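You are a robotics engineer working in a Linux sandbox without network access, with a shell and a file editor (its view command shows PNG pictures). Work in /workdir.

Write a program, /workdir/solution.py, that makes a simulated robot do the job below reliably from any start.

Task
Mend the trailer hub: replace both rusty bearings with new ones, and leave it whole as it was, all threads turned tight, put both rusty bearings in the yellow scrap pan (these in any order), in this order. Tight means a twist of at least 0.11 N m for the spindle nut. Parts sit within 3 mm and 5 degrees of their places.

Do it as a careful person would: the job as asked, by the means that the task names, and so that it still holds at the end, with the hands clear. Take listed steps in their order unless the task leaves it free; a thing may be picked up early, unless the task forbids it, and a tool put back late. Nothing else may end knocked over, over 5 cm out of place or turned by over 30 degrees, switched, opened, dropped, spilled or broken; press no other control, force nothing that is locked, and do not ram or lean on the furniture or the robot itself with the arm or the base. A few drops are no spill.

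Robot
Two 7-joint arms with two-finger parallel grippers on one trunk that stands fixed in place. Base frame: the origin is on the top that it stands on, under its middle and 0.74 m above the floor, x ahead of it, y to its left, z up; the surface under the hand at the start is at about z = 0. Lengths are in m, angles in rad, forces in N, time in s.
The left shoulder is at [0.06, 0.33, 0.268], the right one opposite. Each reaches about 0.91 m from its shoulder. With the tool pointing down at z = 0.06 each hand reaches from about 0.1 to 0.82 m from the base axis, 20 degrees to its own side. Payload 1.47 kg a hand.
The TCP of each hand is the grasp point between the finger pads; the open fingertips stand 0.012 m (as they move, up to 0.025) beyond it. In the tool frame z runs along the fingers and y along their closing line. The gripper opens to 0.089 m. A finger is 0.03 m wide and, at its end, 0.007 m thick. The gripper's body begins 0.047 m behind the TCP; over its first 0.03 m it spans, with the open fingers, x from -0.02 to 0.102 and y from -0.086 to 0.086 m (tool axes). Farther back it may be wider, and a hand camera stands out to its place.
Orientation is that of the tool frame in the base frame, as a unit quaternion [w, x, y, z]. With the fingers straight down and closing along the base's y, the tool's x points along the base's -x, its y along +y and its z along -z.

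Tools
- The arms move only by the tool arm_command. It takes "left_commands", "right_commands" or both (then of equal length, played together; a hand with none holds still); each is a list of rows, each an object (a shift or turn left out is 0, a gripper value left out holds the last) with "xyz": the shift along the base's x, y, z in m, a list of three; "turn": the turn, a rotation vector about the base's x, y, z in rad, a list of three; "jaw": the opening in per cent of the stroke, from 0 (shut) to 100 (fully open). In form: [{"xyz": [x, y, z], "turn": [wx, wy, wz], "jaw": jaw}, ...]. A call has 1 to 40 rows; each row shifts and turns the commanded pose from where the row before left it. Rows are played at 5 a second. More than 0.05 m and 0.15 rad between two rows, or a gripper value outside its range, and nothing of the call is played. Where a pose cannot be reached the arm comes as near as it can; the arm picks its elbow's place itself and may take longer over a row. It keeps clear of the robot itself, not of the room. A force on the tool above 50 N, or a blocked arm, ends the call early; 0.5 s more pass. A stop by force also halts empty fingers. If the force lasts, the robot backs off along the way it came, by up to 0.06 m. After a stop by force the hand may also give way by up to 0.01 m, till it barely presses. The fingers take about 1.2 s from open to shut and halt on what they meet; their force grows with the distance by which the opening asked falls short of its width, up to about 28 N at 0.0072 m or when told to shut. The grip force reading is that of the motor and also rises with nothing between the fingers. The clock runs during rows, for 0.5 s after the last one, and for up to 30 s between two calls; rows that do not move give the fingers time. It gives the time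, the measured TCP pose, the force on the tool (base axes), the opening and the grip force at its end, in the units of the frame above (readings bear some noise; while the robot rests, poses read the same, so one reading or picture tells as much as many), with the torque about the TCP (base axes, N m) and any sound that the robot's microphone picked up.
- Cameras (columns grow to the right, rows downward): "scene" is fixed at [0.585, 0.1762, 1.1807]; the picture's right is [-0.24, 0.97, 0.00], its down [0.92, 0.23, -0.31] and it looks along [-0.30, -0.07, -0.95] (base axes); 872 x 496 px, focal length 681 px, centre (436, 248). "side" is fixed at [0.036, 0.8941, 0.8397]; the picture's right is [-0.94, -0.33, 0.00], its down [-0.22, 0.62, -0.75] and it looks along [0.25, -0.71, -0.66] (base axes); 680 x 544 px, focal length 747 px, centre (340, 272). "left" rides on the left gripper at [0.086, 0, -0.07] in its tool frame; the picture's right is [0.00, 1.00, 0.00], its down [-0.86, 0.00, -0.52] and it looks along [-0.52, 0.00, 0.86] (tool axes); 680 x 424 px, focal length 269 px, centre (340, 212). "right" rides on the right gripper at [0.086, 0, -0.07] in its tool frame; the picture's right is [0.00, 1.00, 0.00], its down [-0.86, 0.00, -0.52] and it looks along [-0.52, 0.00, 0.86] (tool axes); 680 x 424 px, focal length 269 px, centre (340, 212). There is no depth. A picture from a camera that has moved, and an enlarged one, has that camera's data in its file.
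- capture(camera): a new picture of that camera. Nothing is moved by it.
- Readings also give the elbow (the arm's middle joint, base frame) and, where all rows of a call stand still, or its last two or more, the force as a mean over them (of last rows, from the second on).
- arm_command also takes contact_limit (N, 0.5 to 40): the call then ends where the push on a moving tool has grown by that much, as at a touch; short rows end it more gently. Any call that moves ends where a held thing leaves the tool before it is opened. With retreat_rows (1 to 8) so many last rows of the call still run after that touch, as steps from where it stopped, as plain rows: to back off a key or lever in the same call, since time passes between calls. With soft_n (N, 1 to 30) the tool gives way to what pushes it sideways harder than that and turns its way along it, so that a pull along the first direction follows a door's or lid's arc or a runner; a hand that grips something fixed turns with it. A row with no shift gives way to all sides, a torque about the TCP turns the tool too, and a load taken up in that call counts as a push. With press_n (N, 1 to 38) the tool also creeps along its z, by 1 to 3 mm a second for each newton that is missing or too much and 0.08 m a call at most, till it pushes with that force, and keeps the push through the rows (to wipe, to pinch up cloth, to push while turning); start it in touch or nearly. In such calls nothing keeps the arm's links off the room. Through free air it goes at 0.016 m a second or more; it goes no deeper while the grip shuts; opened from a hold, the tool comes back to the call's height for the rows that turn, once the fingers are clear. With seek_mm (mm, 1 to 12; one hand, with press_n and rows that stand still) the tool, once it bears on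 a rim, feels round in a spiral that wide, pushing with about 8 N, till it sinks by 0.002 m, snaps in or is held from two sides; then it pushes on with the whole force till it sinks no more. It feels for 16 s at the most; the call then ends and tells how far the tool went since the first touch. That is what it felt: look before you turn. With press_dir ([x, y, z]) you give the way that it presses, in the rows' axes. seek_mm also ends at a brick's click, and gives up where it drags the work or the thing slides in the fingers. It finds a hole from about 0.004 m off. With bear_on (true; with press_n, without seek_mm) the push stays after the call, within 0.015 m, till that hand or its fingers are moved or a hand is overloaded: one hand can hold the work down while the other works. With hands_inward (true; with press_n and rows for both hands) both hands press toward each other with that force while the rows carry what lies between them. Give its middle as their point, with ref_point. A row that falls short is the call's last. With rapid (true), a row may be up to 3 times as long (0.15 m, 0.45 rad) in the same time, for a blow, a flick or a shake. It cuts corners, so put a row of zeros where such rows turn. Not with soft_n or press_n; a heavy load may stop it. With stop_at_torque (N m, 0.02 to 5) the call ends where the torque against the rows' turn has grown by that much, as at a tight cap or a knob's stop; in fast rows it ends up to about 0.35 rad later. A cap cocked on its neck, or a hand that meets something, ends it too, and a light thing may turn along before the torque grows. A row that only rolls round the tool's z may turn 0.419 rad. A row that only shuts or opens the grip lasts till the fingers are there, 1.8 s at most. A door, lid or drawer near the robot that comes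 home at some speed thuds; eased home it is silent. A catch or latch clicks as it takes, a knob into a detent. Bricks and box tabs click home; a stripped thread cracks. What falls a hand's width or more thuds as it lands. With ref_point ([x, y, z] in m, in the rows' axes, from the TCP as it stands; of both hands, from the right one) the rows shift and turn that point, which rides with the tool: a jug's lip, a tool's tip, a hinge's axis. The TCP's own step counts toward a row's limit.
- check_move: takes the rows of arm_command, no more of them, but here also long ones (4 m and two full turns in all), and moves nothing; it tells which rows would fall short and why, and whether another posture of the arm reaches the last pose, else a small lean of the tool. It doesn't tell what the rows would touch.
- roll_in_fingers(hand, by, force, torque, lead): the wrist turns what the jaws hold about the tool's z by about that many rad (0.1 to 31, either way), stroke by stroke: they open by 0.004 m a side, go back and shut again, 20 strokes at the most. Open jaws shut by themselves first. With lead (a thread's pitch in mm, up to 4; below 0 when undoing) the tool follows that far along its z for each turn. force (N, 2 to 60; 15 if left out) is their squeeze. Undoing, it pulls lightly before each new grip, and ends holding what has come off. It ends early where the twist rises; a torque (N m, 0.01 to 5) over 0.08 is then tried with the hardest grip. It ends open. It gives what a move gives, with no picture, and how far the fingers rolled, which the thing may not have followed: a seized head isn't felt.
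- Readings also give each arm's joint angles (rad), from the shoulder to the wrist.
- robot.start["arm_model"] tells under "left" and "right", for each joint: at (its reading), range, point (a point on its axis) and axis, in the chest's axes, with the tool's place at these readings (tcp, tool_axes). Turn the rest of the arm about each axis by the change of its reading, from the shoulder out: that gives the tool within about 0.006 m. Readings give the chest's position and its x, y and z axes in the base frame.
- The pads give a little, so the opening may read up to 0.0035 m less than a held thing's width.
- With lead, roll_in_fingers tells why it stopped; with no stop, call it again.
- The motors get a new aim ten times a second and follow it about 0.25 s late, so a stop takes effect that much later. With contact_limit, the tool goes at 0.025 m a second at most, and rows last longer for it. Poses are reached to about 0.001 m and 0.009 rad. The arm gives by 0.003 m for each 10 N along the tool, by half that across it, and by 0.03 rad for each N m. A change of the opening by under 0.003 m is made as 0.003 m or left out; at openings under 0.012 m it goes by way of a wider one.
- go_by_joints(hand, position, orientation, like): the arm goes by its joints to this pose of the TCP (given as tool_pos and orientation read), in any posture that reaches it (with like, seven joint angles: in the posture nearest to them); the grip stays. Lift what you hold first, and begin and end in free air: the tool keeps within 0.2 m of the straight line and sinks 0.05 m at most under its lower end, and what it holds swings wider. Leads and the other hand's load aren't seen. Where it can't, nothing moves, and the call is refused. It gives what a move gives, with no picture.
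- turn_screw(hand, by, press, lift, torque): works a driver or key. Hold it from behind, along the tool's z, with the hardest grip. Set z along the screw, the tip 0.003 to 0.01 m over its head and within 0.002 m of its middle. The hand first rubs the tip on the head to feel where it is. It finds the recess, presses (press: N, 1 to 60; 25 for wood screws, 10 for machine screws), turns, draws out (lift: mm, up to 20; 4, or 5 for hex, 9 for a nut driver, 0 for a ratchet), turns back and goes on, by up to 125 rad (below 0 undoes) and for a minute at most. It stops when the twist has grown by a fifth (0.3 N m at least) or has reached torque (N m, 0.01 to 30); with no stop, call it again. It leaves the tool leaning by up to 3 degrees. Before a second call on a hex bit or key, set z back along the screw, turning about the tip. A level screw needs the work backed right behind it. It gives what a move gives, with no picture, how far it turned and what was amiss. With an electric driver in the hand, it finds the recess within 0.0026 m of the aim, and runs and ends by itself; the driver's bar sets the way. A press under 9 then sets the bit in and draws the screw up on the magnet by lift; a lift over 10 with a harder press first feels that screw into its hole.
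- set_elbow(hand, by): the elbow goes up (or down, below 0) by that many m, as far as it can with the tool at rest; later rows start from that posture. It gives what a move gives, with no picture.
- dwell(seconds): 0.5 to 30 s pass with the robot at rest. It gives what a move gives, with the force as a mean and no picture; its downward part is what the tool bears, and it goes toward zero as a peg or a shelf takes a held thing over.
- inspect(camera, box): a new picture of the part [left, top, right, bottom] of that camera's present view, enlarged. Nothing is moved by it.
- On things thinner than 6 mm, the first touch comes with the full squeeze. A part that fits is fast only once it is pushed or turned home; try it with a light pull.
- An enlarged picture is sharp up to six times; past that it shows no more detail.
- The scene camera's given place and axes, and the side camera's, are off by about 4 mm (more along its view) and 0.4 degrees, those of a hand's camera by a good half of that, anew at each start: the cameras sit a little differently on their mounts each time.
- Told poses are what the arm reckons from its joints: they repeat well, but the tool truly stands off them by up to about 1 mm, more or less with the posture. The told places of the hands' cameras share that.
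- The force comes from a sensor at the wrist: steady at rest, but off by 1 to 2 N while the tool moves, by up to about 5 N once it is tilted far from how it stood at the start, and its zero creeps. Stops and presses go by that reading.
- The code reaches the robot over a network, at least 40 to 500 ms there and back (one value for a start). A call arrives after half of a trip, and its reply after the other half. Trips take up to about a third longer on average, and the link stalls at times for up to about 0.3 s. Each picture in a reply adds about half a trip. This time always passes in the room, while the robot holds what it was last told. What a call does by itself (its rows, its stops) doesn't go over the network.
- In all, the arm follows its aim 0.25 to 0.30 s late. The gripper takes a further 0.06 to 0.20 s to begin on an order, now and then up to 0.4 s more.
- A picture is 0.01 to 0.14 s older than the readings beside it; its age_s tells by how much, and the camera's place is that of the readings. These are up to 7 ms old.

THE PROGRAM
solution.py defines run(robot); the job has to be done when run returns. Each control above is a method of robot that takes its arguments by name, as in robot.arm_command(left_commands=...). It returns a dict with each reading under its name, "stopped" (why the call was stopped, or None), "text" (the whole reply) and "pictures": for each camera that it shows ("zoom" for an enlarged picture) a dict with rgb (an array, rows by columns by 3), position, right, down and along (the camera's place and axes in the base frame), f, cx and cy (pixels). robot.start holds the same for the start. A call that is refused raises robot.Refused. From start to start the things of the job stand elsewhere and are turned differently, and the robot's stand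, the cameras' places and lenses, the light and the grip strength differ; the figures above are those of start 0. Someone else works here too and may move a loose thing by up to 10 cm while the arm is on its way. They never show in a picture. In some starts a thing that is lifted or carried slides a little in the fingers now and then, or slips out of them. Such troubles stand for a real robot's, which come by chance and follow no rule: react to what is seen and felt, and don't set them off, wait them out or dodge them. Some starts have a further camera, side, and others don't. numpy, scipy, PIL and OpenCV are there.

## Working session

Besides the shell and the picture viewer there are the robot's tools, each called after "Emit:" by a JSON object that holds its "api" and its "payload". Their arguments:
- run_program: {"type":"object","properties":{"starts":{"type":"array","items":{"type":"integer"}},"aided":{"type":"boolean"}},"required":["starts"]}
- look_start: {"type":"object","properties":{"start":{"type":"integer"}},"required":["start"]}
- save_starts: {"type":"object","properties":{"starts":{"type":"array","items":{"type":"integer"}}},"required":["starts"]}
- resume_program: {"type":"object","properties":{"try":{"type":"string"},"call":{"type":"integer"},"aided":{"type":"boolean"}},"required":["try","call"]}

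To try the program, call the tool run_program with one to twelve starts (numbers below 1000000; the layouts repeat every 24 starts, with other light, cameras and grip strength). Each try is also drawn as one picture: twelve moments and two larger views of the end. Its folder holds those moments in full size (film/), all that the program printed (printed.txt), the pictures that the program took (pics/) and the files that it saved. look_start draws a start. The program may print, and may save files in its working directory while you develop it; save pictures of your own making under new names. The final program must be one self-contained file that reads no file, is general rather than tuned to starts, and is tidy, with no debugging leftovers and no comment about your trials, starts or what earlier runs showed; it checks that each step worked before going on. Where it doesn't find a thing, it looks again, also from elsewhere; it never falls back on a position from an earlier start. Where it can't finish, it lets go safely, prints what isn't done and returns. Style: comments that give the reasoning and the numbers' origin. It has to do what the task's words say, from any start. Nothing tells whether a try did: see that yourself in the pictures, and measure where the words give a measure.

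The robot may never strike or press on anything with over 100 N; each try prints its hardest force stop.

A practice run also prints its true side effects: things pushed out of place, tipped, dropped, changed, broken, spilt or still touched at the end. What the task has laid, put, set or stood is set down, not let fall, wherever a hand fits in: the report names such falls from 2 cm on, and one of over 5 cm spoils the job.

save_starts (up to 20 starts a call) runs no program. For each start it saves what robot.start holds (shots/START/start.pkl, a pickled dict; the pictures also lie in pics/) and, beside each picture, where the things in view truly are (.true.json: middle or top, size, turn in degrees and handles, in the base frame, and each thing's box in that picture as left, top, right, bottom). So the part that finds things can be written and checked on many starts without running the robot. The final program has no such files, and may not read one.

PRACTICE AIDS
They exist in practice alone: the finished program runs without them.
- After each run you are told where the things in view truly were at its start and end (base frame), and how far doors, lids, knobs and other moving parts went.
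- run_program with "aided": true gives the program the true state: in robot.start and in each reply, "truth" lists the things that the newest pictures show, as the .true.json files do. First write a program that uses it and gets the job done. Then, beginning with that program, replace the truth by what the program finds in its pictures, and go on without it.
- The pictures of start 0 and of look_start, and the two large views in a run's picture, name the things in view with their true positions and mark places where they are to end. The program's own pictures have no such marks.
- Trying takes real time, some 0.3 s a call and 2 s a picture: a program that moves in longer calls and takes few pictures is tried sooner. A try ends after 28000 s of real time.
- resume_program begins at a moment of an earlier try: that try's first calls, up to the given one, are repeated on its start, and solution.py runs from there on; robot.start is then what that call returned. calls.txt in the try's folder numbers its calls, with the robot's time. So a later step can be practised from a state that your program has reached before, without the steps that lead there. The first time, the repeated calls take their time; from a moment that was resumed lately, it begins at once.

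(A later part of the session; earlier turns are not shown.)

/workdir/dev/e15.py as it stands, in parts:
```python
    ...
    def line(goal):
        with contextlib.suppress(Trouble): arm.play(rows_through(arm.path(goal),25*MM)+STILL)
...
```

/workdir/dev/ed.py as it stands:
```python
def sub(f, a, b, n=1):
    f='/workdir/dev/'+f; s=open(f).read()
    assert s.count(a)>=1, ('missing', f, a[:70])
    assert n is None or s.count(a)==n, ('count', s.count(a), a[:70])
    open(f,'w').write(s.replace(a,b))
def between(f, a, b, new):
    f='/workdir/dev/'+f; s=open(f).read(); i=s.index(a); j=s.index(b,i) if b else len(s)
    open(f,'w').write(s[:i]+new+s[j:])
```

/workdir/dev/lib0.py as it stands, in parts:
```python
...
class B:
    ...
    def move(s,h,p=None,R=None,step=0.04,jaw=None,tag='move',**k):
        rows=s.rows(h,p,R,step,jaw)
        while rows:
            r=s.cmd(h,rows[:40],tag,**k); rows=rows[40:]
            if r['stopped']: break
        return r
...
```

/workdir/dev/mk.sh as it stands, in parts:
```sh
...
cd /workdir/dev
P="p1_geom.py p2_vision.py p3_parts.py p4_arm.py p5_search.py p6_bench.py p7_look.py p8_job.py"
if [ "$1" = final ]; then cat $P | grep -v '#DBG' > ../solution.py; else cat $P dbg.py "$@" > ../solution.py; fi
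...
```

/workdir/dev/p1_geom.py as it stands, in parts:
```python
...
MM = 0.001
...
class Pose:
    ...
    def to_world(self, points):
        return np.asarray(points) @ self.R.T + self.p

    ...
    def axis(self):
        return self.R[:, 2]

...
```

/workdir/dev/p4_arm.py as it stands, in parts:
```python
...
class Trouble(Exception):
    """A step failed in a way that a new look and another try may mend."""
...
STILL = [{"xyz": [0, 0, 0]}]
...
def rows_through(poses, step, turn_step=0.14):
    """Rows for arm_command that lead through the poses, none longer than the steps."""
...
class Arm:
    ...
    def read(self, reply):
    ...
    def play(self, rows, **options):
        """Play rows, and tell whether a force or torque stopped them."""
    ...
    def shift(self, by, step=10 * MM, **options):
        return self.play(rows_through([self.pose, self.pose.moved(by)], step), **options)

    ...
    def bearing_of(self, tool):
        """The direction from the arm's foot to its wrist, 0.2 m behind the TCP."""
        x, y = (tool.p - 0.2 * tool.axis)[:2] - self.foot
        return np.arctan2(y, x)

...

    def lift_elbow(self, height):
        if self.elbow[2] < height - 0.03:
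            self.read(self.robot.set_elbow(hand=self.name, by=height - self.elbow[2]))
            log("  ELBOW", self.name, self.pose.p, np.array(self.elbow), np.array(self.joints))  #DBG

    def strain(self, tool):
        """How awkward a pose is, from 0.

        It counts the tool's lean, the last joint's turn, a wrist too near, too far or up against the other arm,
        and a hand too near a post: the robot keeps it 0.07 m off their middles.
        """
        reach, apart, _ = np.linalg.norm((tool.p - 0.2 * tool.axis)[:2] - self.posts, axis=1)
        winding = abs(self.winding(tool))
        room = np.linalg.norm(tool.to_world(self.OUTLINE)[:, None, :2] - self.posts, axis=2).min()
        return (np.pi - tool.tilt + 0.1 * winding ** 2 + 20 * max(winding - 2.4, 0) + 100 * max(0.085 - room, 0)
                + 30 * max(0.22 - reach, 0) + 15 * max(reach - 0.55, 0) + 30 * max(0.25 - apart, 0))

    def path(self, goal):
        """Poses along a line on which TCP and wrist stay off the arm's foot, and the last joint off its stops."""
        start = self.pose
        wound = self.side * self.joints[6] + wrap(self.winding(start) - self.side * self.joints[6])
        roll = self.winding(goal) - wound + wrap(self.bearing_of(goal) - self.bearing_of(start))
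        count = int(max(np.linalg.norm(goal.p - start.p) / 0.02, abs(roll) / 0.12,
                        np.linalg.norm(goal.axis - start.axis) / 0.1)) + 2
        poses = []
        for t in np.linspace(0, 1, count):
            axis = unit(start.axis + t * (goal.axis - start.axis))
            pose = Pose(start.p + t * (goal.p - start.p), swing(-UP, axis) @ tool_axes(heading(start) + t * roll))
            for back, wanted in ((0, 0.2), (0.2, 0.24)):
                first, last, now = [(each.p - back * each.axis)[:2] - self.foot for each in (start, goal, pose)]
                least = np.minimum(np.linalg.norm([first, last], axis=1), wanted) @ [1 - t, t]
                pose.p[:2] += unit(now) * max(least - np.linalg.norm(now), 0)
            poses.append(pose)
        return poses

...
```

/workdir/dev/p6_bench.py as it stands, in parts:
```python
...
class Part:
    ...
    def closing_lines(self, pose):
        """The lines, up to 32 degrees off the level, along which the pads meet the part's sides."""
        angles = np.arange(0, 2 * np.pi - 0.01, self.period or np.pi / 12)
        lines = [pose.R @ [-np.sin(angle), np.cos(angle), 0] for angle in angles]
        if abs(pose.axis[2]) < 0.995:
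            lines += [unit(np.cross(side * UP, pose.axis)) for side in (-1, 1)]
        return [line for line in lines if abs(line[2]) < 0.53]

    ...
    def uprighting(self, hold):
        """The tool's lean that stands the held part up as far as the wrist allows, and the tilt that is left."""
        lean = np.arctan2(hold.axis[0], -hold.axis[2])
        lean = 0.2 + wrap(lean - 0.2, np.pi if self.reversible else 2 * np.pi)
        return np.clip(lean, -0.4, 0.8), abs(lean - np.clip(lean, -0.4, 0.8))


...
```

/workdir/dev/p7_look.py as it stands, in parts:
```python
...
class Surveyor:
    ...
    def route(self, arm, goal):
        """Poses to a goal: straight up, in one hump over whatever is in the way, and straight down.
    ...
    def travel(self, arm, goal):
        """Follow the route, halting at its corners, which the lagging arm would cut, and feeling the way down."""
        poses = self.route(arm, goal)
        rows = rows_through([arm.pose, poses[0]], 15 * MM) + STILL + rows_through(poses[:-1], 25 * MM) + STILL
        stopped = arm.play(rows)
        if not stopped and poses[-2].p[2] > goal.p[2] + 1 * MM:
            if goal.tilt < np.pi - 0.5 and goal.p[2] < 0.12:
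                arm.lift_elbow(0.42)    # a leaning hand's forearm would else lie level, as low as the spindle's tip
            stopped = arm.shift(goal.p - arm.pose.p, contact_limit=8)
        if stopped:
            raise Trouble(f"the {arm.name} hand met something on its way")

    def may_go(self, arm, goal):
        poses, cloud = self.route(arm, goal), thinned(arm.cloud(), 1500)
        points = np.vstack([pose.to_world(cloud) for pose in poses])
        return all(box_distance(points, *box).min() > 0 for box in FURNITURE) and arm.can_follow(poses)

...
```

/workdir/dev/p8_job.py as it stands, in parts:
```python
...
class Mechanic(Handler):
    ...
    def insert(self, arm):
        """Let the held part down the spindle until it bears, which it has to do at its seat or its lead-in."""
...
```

```bash
cd /workdir; cat /tmp/t23.py; cat dev/drop.py; cat /tmp/t28.py; grep -v '^ *$' runs/036_start92/printed.txt | tail -40 | cut -c1-200
```

```text
import os,time,pickle; os.chdir('/tmp')
exec(open('/workdir/solution.py').read()); exec(open('/workdir/dev/tools.py').read()); exec(open('/workdir/dev/replay.py').read())
class A(Arm):
    def __init__(s,side):
        s.name='left' if side>0 else 'right'; s.side=side; s.foot=np.array([0.06,0.33*side]); s.posts=np.array([s.foot,s.foot*[1,-1],(0,0)])
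for run,name in (('032_start52','spacer'),('032_start53','hub body'),('032_start71','spacer')):
    E=[e for e in examines(run) if e['name']==name and np.linalg.norm(e['truth'][0]-e['point'])<0.03]
    if not E: print(run,'none'); continue
    e=E[-1]; part=PARTS[name]
    H=Handler.__new__(Handler); H.bench=Bench()
    for l in open(f'/workdir/runs/{run}/trace.txt'):
        m=re.match(r'FIXTURE (\w+) \[(.*?)\] (\S+)',l)
        if m: H.bench.fixtures[globals()[m[1]]]=level_pose(nums(m[2]),float(m[3]))
    for k,v in e['others']:
        if k is BOARD: H.bench.fixtures[BOARD]=v
    t=time.time(); s,pose=closest_match(e['views'],part,e['point'],H.bench.bodies()); pose=levelled(part,part.right_way_up(pose),H.bench.ground())
    print(run,name,'score %.2f'%s,pose.p*1000,'tilt %.2f'%pose.tilt,pose.axis,'truth',e['truth'],'t %.1f'%(time.time()-t))
    H.bench.found(part,pose,H.bench.loose)
    t=time.time(); opts=H.any_grips(part); print('  options',len(opts),'t %.1f'%(time.time()-t))
    for margin in (4,2,0):
        t=time.time(); f=H.room_test(part,margin*MM); arm=A(1)
        ok=[(c+arm.strain(T),T) for c,T in opts if f(T)]; n=len(ok)
        ok=list(itertools.islice((o for o in sorted(ok,key=lambda o:o[0]) if H.slides_over(o[1],part)),3))
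        print('  margin',margin,n,'t %.1f'%(time.time()-t),[(round(c,2),'tilt %.2f side %.2f'%(np.pi-T.tilt,T.R[2,1]),'res %.2f'%part.uprighting(T.inverse()@pose)[1],'bite %.1f'%(1000*part.bite(T.inverse()@pose))) for c,T in ok])

_travel=Surveyor.travel; _DROPS=[0]; _RNG=[None]
def _travel2(self, arm, goal):
    if _RNG[0] is None: _RNG[0]=np.random.default_rng(int(self.scene.rgb.sum())%100000)
    rng=_RNG[0]
    if arm.held and _DROPS[0]<4 and np.linalg.norm(goal.p-arm.pose.p)>0.05 and rng.random()<0.17:
        poses=self.route(arm, goal)
        rows=rows_through([arm.pose, poses[0]], 15*MM)+STILL+rows_through(poses[:-1], 25*MM)
        k=int(rng.integers(1,len(rows)))
        part=arm.held; arm.play(rows[:max(k-2,1)]); arm.held=None
        with contextlib.suppress(Trouble): arm.play([dict(r, jaw=100*part.opening/arm.STROKE) for r in rows[max(k-2,1):k+1]])
        arm.held=part
        _DROPS[0]+=1; log("DROP", part.name, arm.load.p*1000)
        raise Slipped("dropped on purpose")
    _travel(self, arm, goal)
Surveyor.travel=_travel2
exec(open('/tmp/fk.py').read().split("if __name__")[0])
import sys,itertools
for f in sorted(sum([glob.glob(f'/workdir/runs/{a}*/trace.txt') for a in sys.argv[1:]],[])):
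    step=''; rows=[]
    for l in open(f):
        if l.startswith('STEP'): step=l[5:].strip()
        m=re.match(r'    t(\d+)/\d+ (\w) .*-> \[(.*?)\] hd(\S+) .* j\[(.*?)\]',l)
        if m:
            p=np.array(m[3].split(),float)/1000
            q=np.array(m[5].split(),float); side='left' if m[2]=='l' else 'right'
            if abs(q[2])<0.5 and abs(q[1])<1: continue
            P,A=fk(side,q)
            rows.append((step,P[3][2],p,float(m[4]),P[4],P[3],q,m[1],m[2]))
    for st,g in itertools.groupby(rows,key=lambda r:r[0]):
        r=min(g,key=lambda r:r[1])
        if r[1]<0.42: print(f.split('/')[3],r[8],'t'+r[7],st[:26].ljust(26),'tcp',r[2].round(2),'hd',r[3],'W',r[4].round(2),'E',r[5].round(2),r[6])
lift 1 (0.24, -0.17) 1.83
    top      [0.24 0.26 0.23] E [-0.12  0.37  0.5 ] j [ 0.1 -0.8 -0.4  2.8  0.4  1.5 -2.1]
    lifted   [0.24 0.26 0.23] E [-0.11  0.31  0.51] j [-0.2 -0.8 -0.2  2.8  0.5  1.6 -2.2]
    over     [ 0.24 -0.17  0.13] E [-0.08  0.2   0.5 ] j [-0.5 -0.6  1.8  2.4  2.1  0.5 -1.7]
    down     [ 0.24 -0.17  0.07] E [-0.07  0.16  0.47] j [-0.7 -0.7  2.   2.3  2.3  0.5 -1.8]
lift 1 (0.24, -0.17) 1.31
    top      [0.24 0.26 0.23] E [-0.13  0.41  0.48] j [ 0.3 -0.9 -0.6  2.8  0.3  1.5 -2. ]
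    lifted   [0.24 0.26 0.23] E [-0.09  0.27  0.52] j [-0.4 -0.8 -0.   2.8  0.6  1.7 -2.3]
    over     [ 0.24 -0.17  0.13] E [0.2  0.29 0.52] j [-0.1  0.5  1.3  2.4  1.1  0.1 -1.9]
    down     [ 0.24 -0.17  0.07] E [0.28 0.28 0.46] j [ 0.   0.8  1.2  2.3  1.1 -0.2 -2. ]
lift 1 (0.24, -0.17) 0.79
    top      [0.24 0.26 0.23] E [-0.12  0.34  0.5 ] j [-0.  -0.8 -0.3  2.8  0.4  1.5 -2.1]
    lifted   [0.24 0.26 0.23] E [-0.11  0.32  0.51] j [-0.1 -0.8 -0.2  2.8  0.5  1.6 -2.2]
    over     [ 0.24 -0.17  0.13] E [0.17 0.24 0.53] j [ 0.5  0.3  0.5  2.1  0.9  0.8 -2.1]
    down     [ 0.24 -0.17  0.07] E [0.2  0.22 0.51] j [ 0.5  0.5  0.5  2.1  0.9  0.7 -2.2]
lift 1 (0.24, -0.17) 0.26
    top      [0.24 0.26 0.23] E [-0.13  0.41  0.48] j [ 0.3 -0.9 -0.6  2.8  0.3  1.4 -2. ]
    lifted   [0.24 0.26 0.23] E [-0.1   0.3   0.52] j [-0.2 -0.8 -0.2  2.8  0.5  1.6 -2.3]
    over     [ 0.24 -0.17  0.13] E [0.22 0.21 0.49] j [ 0.5  0.6  0.6  1.8  0.5  1.2 -2.1]
    down     [ 0.24 -0.17  0.07] E [0.24 0.2  0.46] j [ 0.5  0.7  0.5  1.8  0.4  1.1 -2.2]
lift 1 (0.34, -0.09) 1.83
    top      [0.24 0.26 0.23] E [-0.13  0.4   0.49] j [ 0.2 -0.9 -0.5  2.8  0.3  1.5 -2. ]
    lifted   [0.24 0.26 0.23] E [-0.11  0.31  0.51] j [-0.2 -0.8 -0.2  2.8  0.5  1.6 -2.2]
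    over     [ 0.34 -0.09  0.13] E [0.12 0.28 0.55] j [ 0.2  0.1  0.9  2.4  2.   0.1 -2.3]
    down     [ 0.34 -0.09  0.07] E [0.17 0.25 0.53] j [ 0.4  0.3  0.6  2.3  2.4  0.2 -2.8]
lift 1 (0.34, -0.09) 1.31
    top      [0.24 0.26 0.23] E [-0.13  0.39  0.49] j [ 0.2 -0.9 -0.5  2.8  0.3  1.5 -2. ]
    lifted   [0.24 0.26 0.23] E [-0.12  0.37  0.5 ] j [ 0.1 -0.8 -0.4  2.8  0.4  1.5 -2.1]
    over     [ 0.34 -0.09  0.13] E [0.13 0.27 0.55] j [ 0.7  0.1  0.1  2.3  1.3  0.7 -2.1]
    down     [ 0.34 -0.09  0.07] E [0.16 0.24 0.53] j [ 0.7  0.3  0.2  2.3  1.5  0.6 -2.3]
lift 1 (0.34, -0.09) 0.79
    top      [0.24 0.26 0.23] E [-0.13  0.47  0.44] j [ 0.5 -1.1 -0.8  2.8  0.1  1.4 -1.8]
    lifted   [0.24 0.26 0.23] E [-0.09  0.27  0.52] j [-0.4 -0.8 -0.   2.8  0.6  1.7 -2.3]
    over     [ 0.34 -0.09  0.13] E [0.2  0.28 0.52] j [ 0.1  0.4  0.6  2.1  0.7  0.9 -2.1]
    down     [ 0.34 -0.09  0.07] E [0.24 0.27 0.5 ] j [ 0.1  0.5  0.6  2.1  0.7  0.8 -2.2]
lift 1 (0.34, -0.09) 0.26
    top      [0.24 0.26 0.23] E [-0.12  0.35  0.51] j [ 0.  -0.8 -0.4  2.8  0.4  1.5 -2.1]
    lifted   [0.24 0.26 0.23] E [-0.11  0.33  0.51] j [-0.1 -0.8 -0.3  2.8  0.5  1.6 -2.2]
    over     [ 0.34 -0.09  0.13] E [0.23 0.22 0.49] j [ 0.5  0.6  0.3  1.7  0.5  1.4 -2.3]
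    down     [ 0.34 -0.09  0.07] E [0.25 0.21 0.47] j [ 0.5  0.7  0.3  1.7  0.5  1.3 -2.4]
```

```bash
cd /workdir; grep -v '^ *$' runs/036_start92/printed.txt | grep -A4 'lift 0' | grep -v -e lifted -e '^--' | cut -c1-110 | head -50; cat /tmp/fk.py | head -30; cat dev/e15.py
```

```text
lift 0 (0.22, -0.09) 1.83
    top      [0.24 0.26 0.23] E [-0.12  0.55  0.36] j [ 0.7 -1.4 -1.   2.8 -0.2  1.4 -1.4]
    over     [ 0.22 -0.09  0.13] E [0.1  0.29 0.56] j [ 2.8 -0.1 -1.7  2.9 -0.2 -0.5 -0. ]
    down     [ 0.22 -0.09  0.09] E [0.34 0.3  0.36] j [ 3.1 -1.2 -1.6  2.7  0.8 -1.1 -1.5]
lift 0 (0.22, -0.09) 1.31
    top      [0.24 0.26 0.23] E [-0.11  0.32  0.51] j [-0.1 -0.8 -0.2  2.8  0.5  1.6 -2.2]
    over     [ 0.22 -0.09  0.13] E [0.05 0.29 0.56] j [ 0.3 -0.1  0.8  2.6  1.6  0.6 -2.1]
    down     [ 0.22 -0.09  0.07] E [0.13 0.27 0.55] j [ 0.3  0.2  0.8  2.5  1.8  0.4 -2.5]
lift 0 (0.22, -0.09) 0.79
    top      [0.24 0.26 0.23] E [-0.13  0.39  0.49] j [ 0.2 -0.9 -0.5  2.8  0.3  1.5 -2. ]
    over     [ 0.22 -0.09  0.13] E [0.11 0.27 0.56] j [ 0.9  0.1  0.   2.4  1.1  0.9 -2.2]
    down     [ 0.22 -0.09  0.07] E [0.13 0.24 0.54] j [ 0.9  0.2  0.   2.4  1.2  0.8 -2.4]
lift 0 (0.22, -0.09) 0.26
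    top      [0.24 0.26 0.23] E [-0.13  0.5   0.42] j [ 0.6 -1.2 -0.8  2.8  0.   1.4 -1.7]
    over     [ 0.22 -0.09  0.13] E [0.08 0.16 0.51] j [ 1.7  0.5 -1.   2.   1.   1.5 -2.6]
    down     [ 0.22 -0.09  0.07] E [0.08 0.13 0.49] j [ 1.7  0.6 -0.9  2.   1.1  1.5 -2.7]
lift 0 (0.24, -0.17) 1.83
    top      [0.24 0.26 0.23] E [-0.09  0.59  0.28] j [ 0.9 -1.6 -1.1  2.8 -0.4  1.5 -1.2]
    over     [ 0.24 -0.16  0.16] E [0.17 0.29 0.54] j [ 3.1 -0.3 -1.7  2.6  0.6 -0.3 -0.8]
    down     [ 0.24 -0.16  0.16] E [0.17 0.29 0.54] j [ 3.1 -0.3 -1.7  2.6  0.6 -0.3 -0.8]
lift 0 (0.24, -0.17) 1.31
    top      [0.24 0.26 0.23] E [-0.08  0.59  0.28] j [ 0.9 -1.6 -1.1  2.8 -0.4  1.5 -1.2]
    over     [ 0.24 -0.17  0.13] E [0.26 0.32 0.49] j [ 2.9 -0.7 -1.9  2.5 -0.2 -0.  -0.8]
    down     [ 0.24 -0.17  0.07] E [0.35 0.39 0.27] j [ 2.8 -1.5 -1.8  2.3 -1.8  0.6  0.2]
lift 0 (0.24, -0.17) 0.79
    top      [0.24 0.26 0.23] E [-0.01  0.6   0.16] j [ 1.1 -2.  -1.1  2.8 -0.6  1.7 -0.8]
    over     [ 0.24 -0.17  0.13] E [0.34 0.36 0.36] j [ 2.8 -1.2 -1.7  2.1 -0.7  0.7 -0.9]
    down     [ 0.24 -0.17  0.07] E [0.35 0.35 0.34] j [ 2.9 -1.3 -1.9  2.1 -0.8  0.6 -1. ]
lift 0 (0.24, -0.17) 0.26
    top      [0.24 0.26 0.23] E [-0.05  0.6   0.22] j [ 1.  -1.8 -1.1  2.8 -0.5  1.6 -1. ]
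    over     [ 0.24 -0.17  0.13] E [0.15 0.16 0.49] j [ 1.2  0.5 -0.3  1.7  0.9  1.4 -2.4]
    down     [ 0.24 -0.17  0.07] E [0.16 0.13 0.47] j [ 1.2  0.6 -0.3  1.7  0.9  1.3 -2.4]
lift 0 (0.34, -0.09) 1.83
    top      [0.24 0.26 0.23] E [-0.11  0.56  0.34] j [ 0.8 -1.4 -1.   2.8 -0.2  1.4 -1.4]
    over     [ 0.34 -0.09  0.13] E [0.21 0.34 0.52] j [ 2.7 -0.5 -1.8  2.6  0.3 -0.3 -0.8]
    down     [ 0.34 -0.09  0.07] E [0.26 0.31 0.48] j [ 3.  -0.7 -2.1  2.6  0.2 -0.5 -0.9]
lift 0 (0.34, -0.09) 1.31
    top      [0.24 0.26 0.23] E [-0.08  0.59  0.28] j [ 0.9 -1.6 -1.1  2.8 -0.4  1.5 -1.2]
    over     [ 0.34 -0.09  0.13] E [0.28 0.42 0.45] j [ 2.5 -0.9 -1.8  2.4 -0.5  0.2 -0.8]
    down     [ 0.34 -0.09  0.07] E [0.3  0.4  0.43] j [ 2.7 -0.9 -2.   2.4 -0.6  0.1 -0.9]
lift 0 (0.34, -0.09) 0.79
    top      [0.24 0.26 0.23] E [-0.06  0.6   0.24] j [ 1.  -1.7 -1.1  2.8 -0.5  1.5 -1.1]
    over     [ 0.34 -0.09  0.13] E [0.33 0.43 0.36] j [ 2.6 -1.2 -1.7  2.1 -0.6  0.9 -1.2]
    down     [ 0.34 -0.09  0.07] E [0.34 0.42 0.33] j [ 2.7 -1.3 -1.8  2.1 -0.7  0.8 -1.3]
lift 0 (0.34, -0.09) 0.26
    top      [0.24 0.26 0.23] E [-0.06  0.6   0.23] j [ 1.  -1.8 -1.1  2.8 -0.5  1.6 -1.1]
    over     [ 0.34 -0.09  0.13] E [0.35 0.35 0.33] j [ 2.9 -1.3 -1.7  1.7 -0.6  1.4 -1.6]
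    down     [ 0.34 -0.09  0.07] E [0.36 0.35 0.3 ] j [ 2.9 -1.4 -1.8  1.7 -0.6  1.4 -1.6]
lift 1 (0.22, -0.09) 1.83
import pickle,glob,re,numpy as np
from scipy.spatial.transform import Rotation as Ro
np.set_printoptions(precision=3,suppress=True,linewidth=200)
s=pickle.load(open(sorted(glob.glob('/workdir/shots/*/start.pkl'))[0],'rb'))
def fk(side,q):
    m=s['arm_model'][side]; P=np.array(m['point']+[m['tcp']]); A=np.array(m['axis']+[np.array(m['tool_axes'])[2]]); 
    for i in range(7):
        R=Ro.from_rotvec(A[i]*(q[i]-m['at'][i])).as_matrix(); P[i+1:]=(P[i+1:]-P[i])@R.T+P[i]; A[i+1:]=A[i+1:]@R.T
    return P+[0,0,0.268],A
if __name__=='__main__':
  for q in ([1.5,-1.6,-2.,3.,-1.6,0.9,-0.6],[1.2,0.4,-0.4,2.9,-0.3,-0.9,0.2],[2.4,-1.4,-1.9,2.8,-2.5,0.9,1.1],[0.9,-1.1,-0.5,3.1,-0.5,1.2,-0.8]):
    P,A=fk('left',q); print(q,'elbow',P[3],'wrist',P[4],'j7',P[6],'tcp',P[7],'forearm axis',A[4])

def run(robot):
    H=Handler(robot); arm=H.arms[0]; H.park(*H.arms)
    H.bench.fixtures[PLATE]=level_pose((0.24,0.25,0)); H.bench.stack=hub_parts('rusty')
    for p in H.bench.stack: p.pose=level_pose((0.24,0.25,p.seat))
    def show(tag): print('   ',tag.ljust(8),np.round(arm.pose.p,2),'E',np.round(arm.elbow,2),'j',np.round(arm.joints,1))
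    def line(goal):
        with contextlib.suppress(Trouble): arm.play(rows_through(arm.path(goal),25*MM)+STILL)
    top=Pose((0.243,0.257,0.23),tool_axes(1.31,0.78))
    for lift in (0,1):
      for p in ((0.22,-0.09),(0.24,-0.17),(0.34,-0.09)):
        for yaw in (1.83,1.31,0.79,0.26):
            line(Pose(arm.pose.p*[1,1,0]+[0,0,0.3],arm.pose.R))
            with contextlib.suppress(Trouble,robot.Refused): H.park(arm)
            up=Pose((0.24,0.25,0.26),tool_axes(2.72)); line(up); line(top)
            print('lift',lift,p,yaw); show('top')
            if lift:
                arm.read(robot.set_elbow(hand='left',by=0.2)); show('lifted')
            line(Pose((*p,0.2),tool_axes(yaw,0.78))); line(Pose((*p,0.13),tool_axes(yaw,0.78))); show('over')
            line(Pose((*p,0.07),tool_axes(yaw,0.78))); show('down')
```

```bash
cd /workdir; cp -r dev dev_old_0100; python3 - <<'EOF'
import sys; sys.path.insert(0,'/workdir/dev')
from ed import *
sub('p6_bench.py','''        """The lines, up to 32 degrees off the level, along which the pads meet the part's sides."""''',
'''        """The lines, up to 32 degrees off the level, along which the pads can shut on the part.

        They meet its sides, or the ends of a part that is as long as it is wide.
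        """''')
sub('p6_bench.py','''        return [line for line in lines if abs(line[2]) < 0.53]''','''        if abs(self.shape.top - self.shape.foot - self.width) < 3 * MM:
            lines += [pose.axis, -pose.axis]
        return [line for line in lines if abs(line[2]) < 0.53]''')
sub('p6_bench.py','''        lean = np.arctan2(hold.axis[0], -hold.axis[2])
''','''        if abs(hold.axis[1]) > 0.7:    # held by its ends, it can only be laid somewhere with more room
            return 0.0, np.pi / 2
        lean = np.arctan2(hold.axis[0], -hold.axis[2])
''')
sub('p4_arm.py','''    def lift_elbow(self, height):
        if self.elbow[2] < height - 0.03:
            self.read(self.robot.set_elbow(hand=self.name, by=height - self.elbow[2]))
''','''    def lift_elbow(self):
        """Raise an elbow that has swung out to the side. From there it would sink farther with every move."""
        if abs(self.joints[2]) > 0.5:
            self.read(self.robot.set_elbow(hand=self.name, by=0.25))
''')
between('p4_arm.py','''        It counts the tool's lean, the last joint's turn''','''    def path(''','''        It counts the tool's lean, the last joint's turn, a wrist too near, too far or up against the other arm,
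        a hand too near a post (the robot keeps it 0.07 m off their middles), and a tool that points outward in line
        with the forearm, where the joints swing wildly.
        """
        reach, apart, _ = np.linalg.norm((tool.p - 0.2 * tool.axis)[:2] - self.posts, axis=1)
        winding, bearing = abs(self.winding(tool)), self.bearing_of(tool)
        room = np.linalg.norm(tool.to_world(self.OUTLINE)[:, None, :2] - self.posts, axis=2).min()
        outward = tool.axis @ [np.cos(bearing), np.sin(bearing), 0]
        return (np.pi - tool.tilt + 0.1 * winding ** 2 + 20 * max(winding - 2.4, 0)
                + 30 * max(0.22 - reach, 0) + 15 * max(reach - 0.55, 0) + 30 * max(0.25 - apart, 0)
                + 100 * max(0.085 - room, 0) + 3 * max(outward - 0.4, 0))

''')
between('p7_look.py','''        poses = self.route(arm, goal)
        rows = rows_through([arm.pose, poses[0]], 15 * MM)''','''    def may_go(''','''        poses, leans = self.route(arm, goal), min(arm.pose.tilt, goal.tilt) < np.pi - 0.5
        if leans:    # a leaning hand draws the elbow down, until the forearm lies as low as the spindle's tip
            arm.lift_elbow()
        rows = rows_through([arm.pose, poses[0]], 15 * MM) + STILL + rows_through(poses[:-1], 25 * MM) + STILL
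        stopped = arm.play(rows)
        if not stopped and leans:
            arm.lift_elbow()
        if not stopped and poses[-2].p[2] > goal.p[2] + 1 * MM:
            stopped = arm.shift(goal.p - arm.pose.p, contact_limit=8)
        if stopped:
            raise Trouble(f"the {arm.name} hand met something on its way")

''')
EOF
cat dev/ed.py; grep -n "def strain" -A18 dev/p4_arm.py; grep -n "def travel" -A18 dev/p7_look.py; dev/mk.sh drop.py
sed -i "s/for run,name in ((.*/for run,name in (('035_start88','spacer'),('035_start93','spacer'),('032_start52','spacer')):/" /tmp/t23.py; timeout 500 python3 /tmp/t23.py 2>&1 | cut -c1-260
```

```text
def sub(f, a, b, n=1):
    f='/workdir/dev/'+f; s=open(f).read()
    assert s.count(a)>=1, ('missing', f, a[:70])
    assert n is None or s.count(a)==n, ('count', s.count(a), a[:70])
    open(f,'w').write(s.replace(a,b))
def between(f, a, b, new):
    f='/workdir/dev/'+f; s=open(f).read(); i=s.index(a); j=s.index(b,i) if b else len(s)
    open(f,'w').write(s[:i]+new+s[j:])
195:    def strain(self, tool):
196-        """How awkward a pose is, from 0.
197-
198-        It counts the tool's lean, the last joint's turn, a wrist too near, too far or up against the other arm,
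199-        a hand too near a post (the robot keeps it 0.07 m off their middles), and a tool that points outward in line
200-        with the forearm, where the joints swing wildly.
201-        """
202-        reach, apart, _ = np.linalg.norm((tool.p - 0.2 * tool.axis)[:2] - self.posts, axis=1)
203-        winding, bearing = abs(self.winding(tool)), self.bearing_of(tool)
204-        room = np.linalg.norm(tool.to_world(self.OUTLINE)[:, None, :2] - self.posts, axis=2).min()
205-        outward = tool.axis @ [np.cos(bearing), np.sin(bearing), 0]
206-        return (np.pi - tool.tilt + 0.1 * winding ** 2 + 20 * max(winding - 2.4, 0)
207-                + 30 * max(0.22 - reach, 0) + 15 * max(reach - 0.55, 0) + 30 * max(0.25 - apart, 0)
208-                + 100 * max(0.085 - room, 0) + 3 * max(outward - 0.4, 0))
209-
210-    def path(self, goal):
211-        """Poses along a line on which TCP and wrist stay off the arm's foot, and the last joint off its stops."""
212-        start = self.pose
213-        wound = self.side * self.joints[6] + wrap(self.winding(start) - self.side * self.joints[6])
33:    def travel(self, arm, goal):
34-        """Follow the route, halting at its corners, which the lagging arm would cut, and feeling the way down."""
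35-        poses, leans = self.route(arm, goal), min(arm.pose.tilt, goal.tilt) < np.pi - 0.5
36-        if leans:    # a leaning hand draws the elbow down, until the forearm lies as low as the spindle's tip
37-            arm.lift_elbow()
38-        rows = rows_through([arm.pose, poses[0]], 15 * MM) + STILL + rows_through(poses[:-1], 25 * MM) + STILL
39-        stopped = arm.play(rows)
40-        if not stopped and leans:
41-            arm.lift_elbow()
42-        if not stopped and poses[-2].p[2] > goal.p[2] + 1 * MM:
43-            stopped = arm.shift(goal.p - arm.pose.p, contact_limit=8)
44-        if stopped:
45-            raise Trouble(f"the {arm.name} hand met something on its way")
46-
47-    def may_go(self, arm, goal):
48-        poses, cloud = self.route(arm, goal), thinned(arm.cloud(), 1500)
49-        points = np.vstack([pose.to_world(cloud) for pose in poses])
50-        return all(box_distance(points, *box).min() > 0 for box in FURNITURE) and arm.can_follow(poses)
51-
2078 /workdir/solution.py
035_start88 spacer score 0.78 [406.2818 280.0558  16.0393] tilt 1.56 [-0.0318 -0.9995  0.0066] truth (array([0.406, 0.281, 0.016]), 90.0) t 9.0
  options 2412 t 0.6
  margin 4 14 t 0.7 [(np.float64(5.55), 'tilt 0.40 side 0.01', 'res 1.57', 'bite 4.0'), (np.float64(5.59), 'tilt 0.40 side 0.01', 'res 1.57', 'bite 9.0'), (np.float64(5.79), 'tilt 0.40 side 0.01', 'res 1.57', 'bite 4.0')]
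  margin 2 20 t 0.6 [(np.float64(5.35), 'tilt 0.40 side 0.01', 'res 1.57', 'bite 9.0'), (np.float64(5.55), 'tilt 0.40 side 0.01', 'res 1.57', 'bite 4.0'), (np.float64(5.59), 'tilt 0.40 side 0.01', 'res 1.57', 'bite 9.0')]
  margin 0 21 t 0.5 [(np.float64(5.35), 'tilt 0.40 side 0.01', 'res 1.57', 'bite 9.0'), (np.float64(5.55), 'tilt 0.40 side 0.01', 'res 1.57', 'bite 4.0'), (np.float64(5.59), 'tilt 0.40 side 0.01', 'res 1.57', 'bite 9.0')]
035_start93 spacer score 0.75 [410.8124 166.4894  16.0915] tilt 1.56 [ 0.1795 -0.9837  0.0086] truth (array([0.409, 0.167, 0.015]), 90.0) t 9.0
  options 2376 t 0.7
  margin 4 3 t 0.6 [(np.float64(6.1), 'tilt 0.60 side 0.01', 'res 1.57', 'bite 6.0'), (np.float64(6.56), 'tilt 0.60 side -0.01', 'res 1.57', 'bite 6.0'), (np.float64(6.59), 'tilt 0.78 side 0.01', 'res 1.57', 'bite 4.0')]
  margin 2 29 t 0.6 [(np.float64(5.41), 'tilt 0.40 side 0.01', 'res 1.57', 'bite 9.0'), (np.float64(5.65), 'tilt 0.40 side 0.01', 'res 1.57', 'bite 9.0'), (np.float64(5.82), 'tilt 0.60 side 0.01', 'res 1.57', 'bite 4.0')]
  margin 0 38 t 0.7 [(np.float64(5.41), 'tilt 0.40 side 0.01', 'res 1.57', 'bite 9.0'), (np.float64(5.41), 'tilt 0.40 side 0.01', 'res 1.57', 'bite 9.0'), (np.float64(5.61), 'tilt 0.40 side 0.01', 'res 1.57', 'bite 4.0')]
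032_start52 spacer score 0.74 [398.8153 278.3716  26.9038] tilt 1.13 [-0.4993 -0.7521  0.4301] truth (array([0.399, 0.278, 0.028]), 65.0) t 7.1
  options 2366 t 0.4
  margin 4 0 t 0.3 []
  margin 2 2 t 0.4 [(np.float64(3.75), 'tilt 0.48 side -0.46', 'res 0.26', 'bite 5.2'), (np.float64(4.83), 'tilt 0.48 side 0.46', 'res 0.66', 'bite 5.2')]
  margin 0 98 t 0.5 [(np.float64(1.92), 'tilt 0.47 side -0.25', 'res 0.00', 'bite 6.7'), (np.float64(2.06), 'tilt 0.60 side -0.01', 'res 0.00', 'bite 8.0'), (np.float64(2.24), 'tilt 0.78 side 0.00', 'res 0.00', 'bite 9.2')]
```

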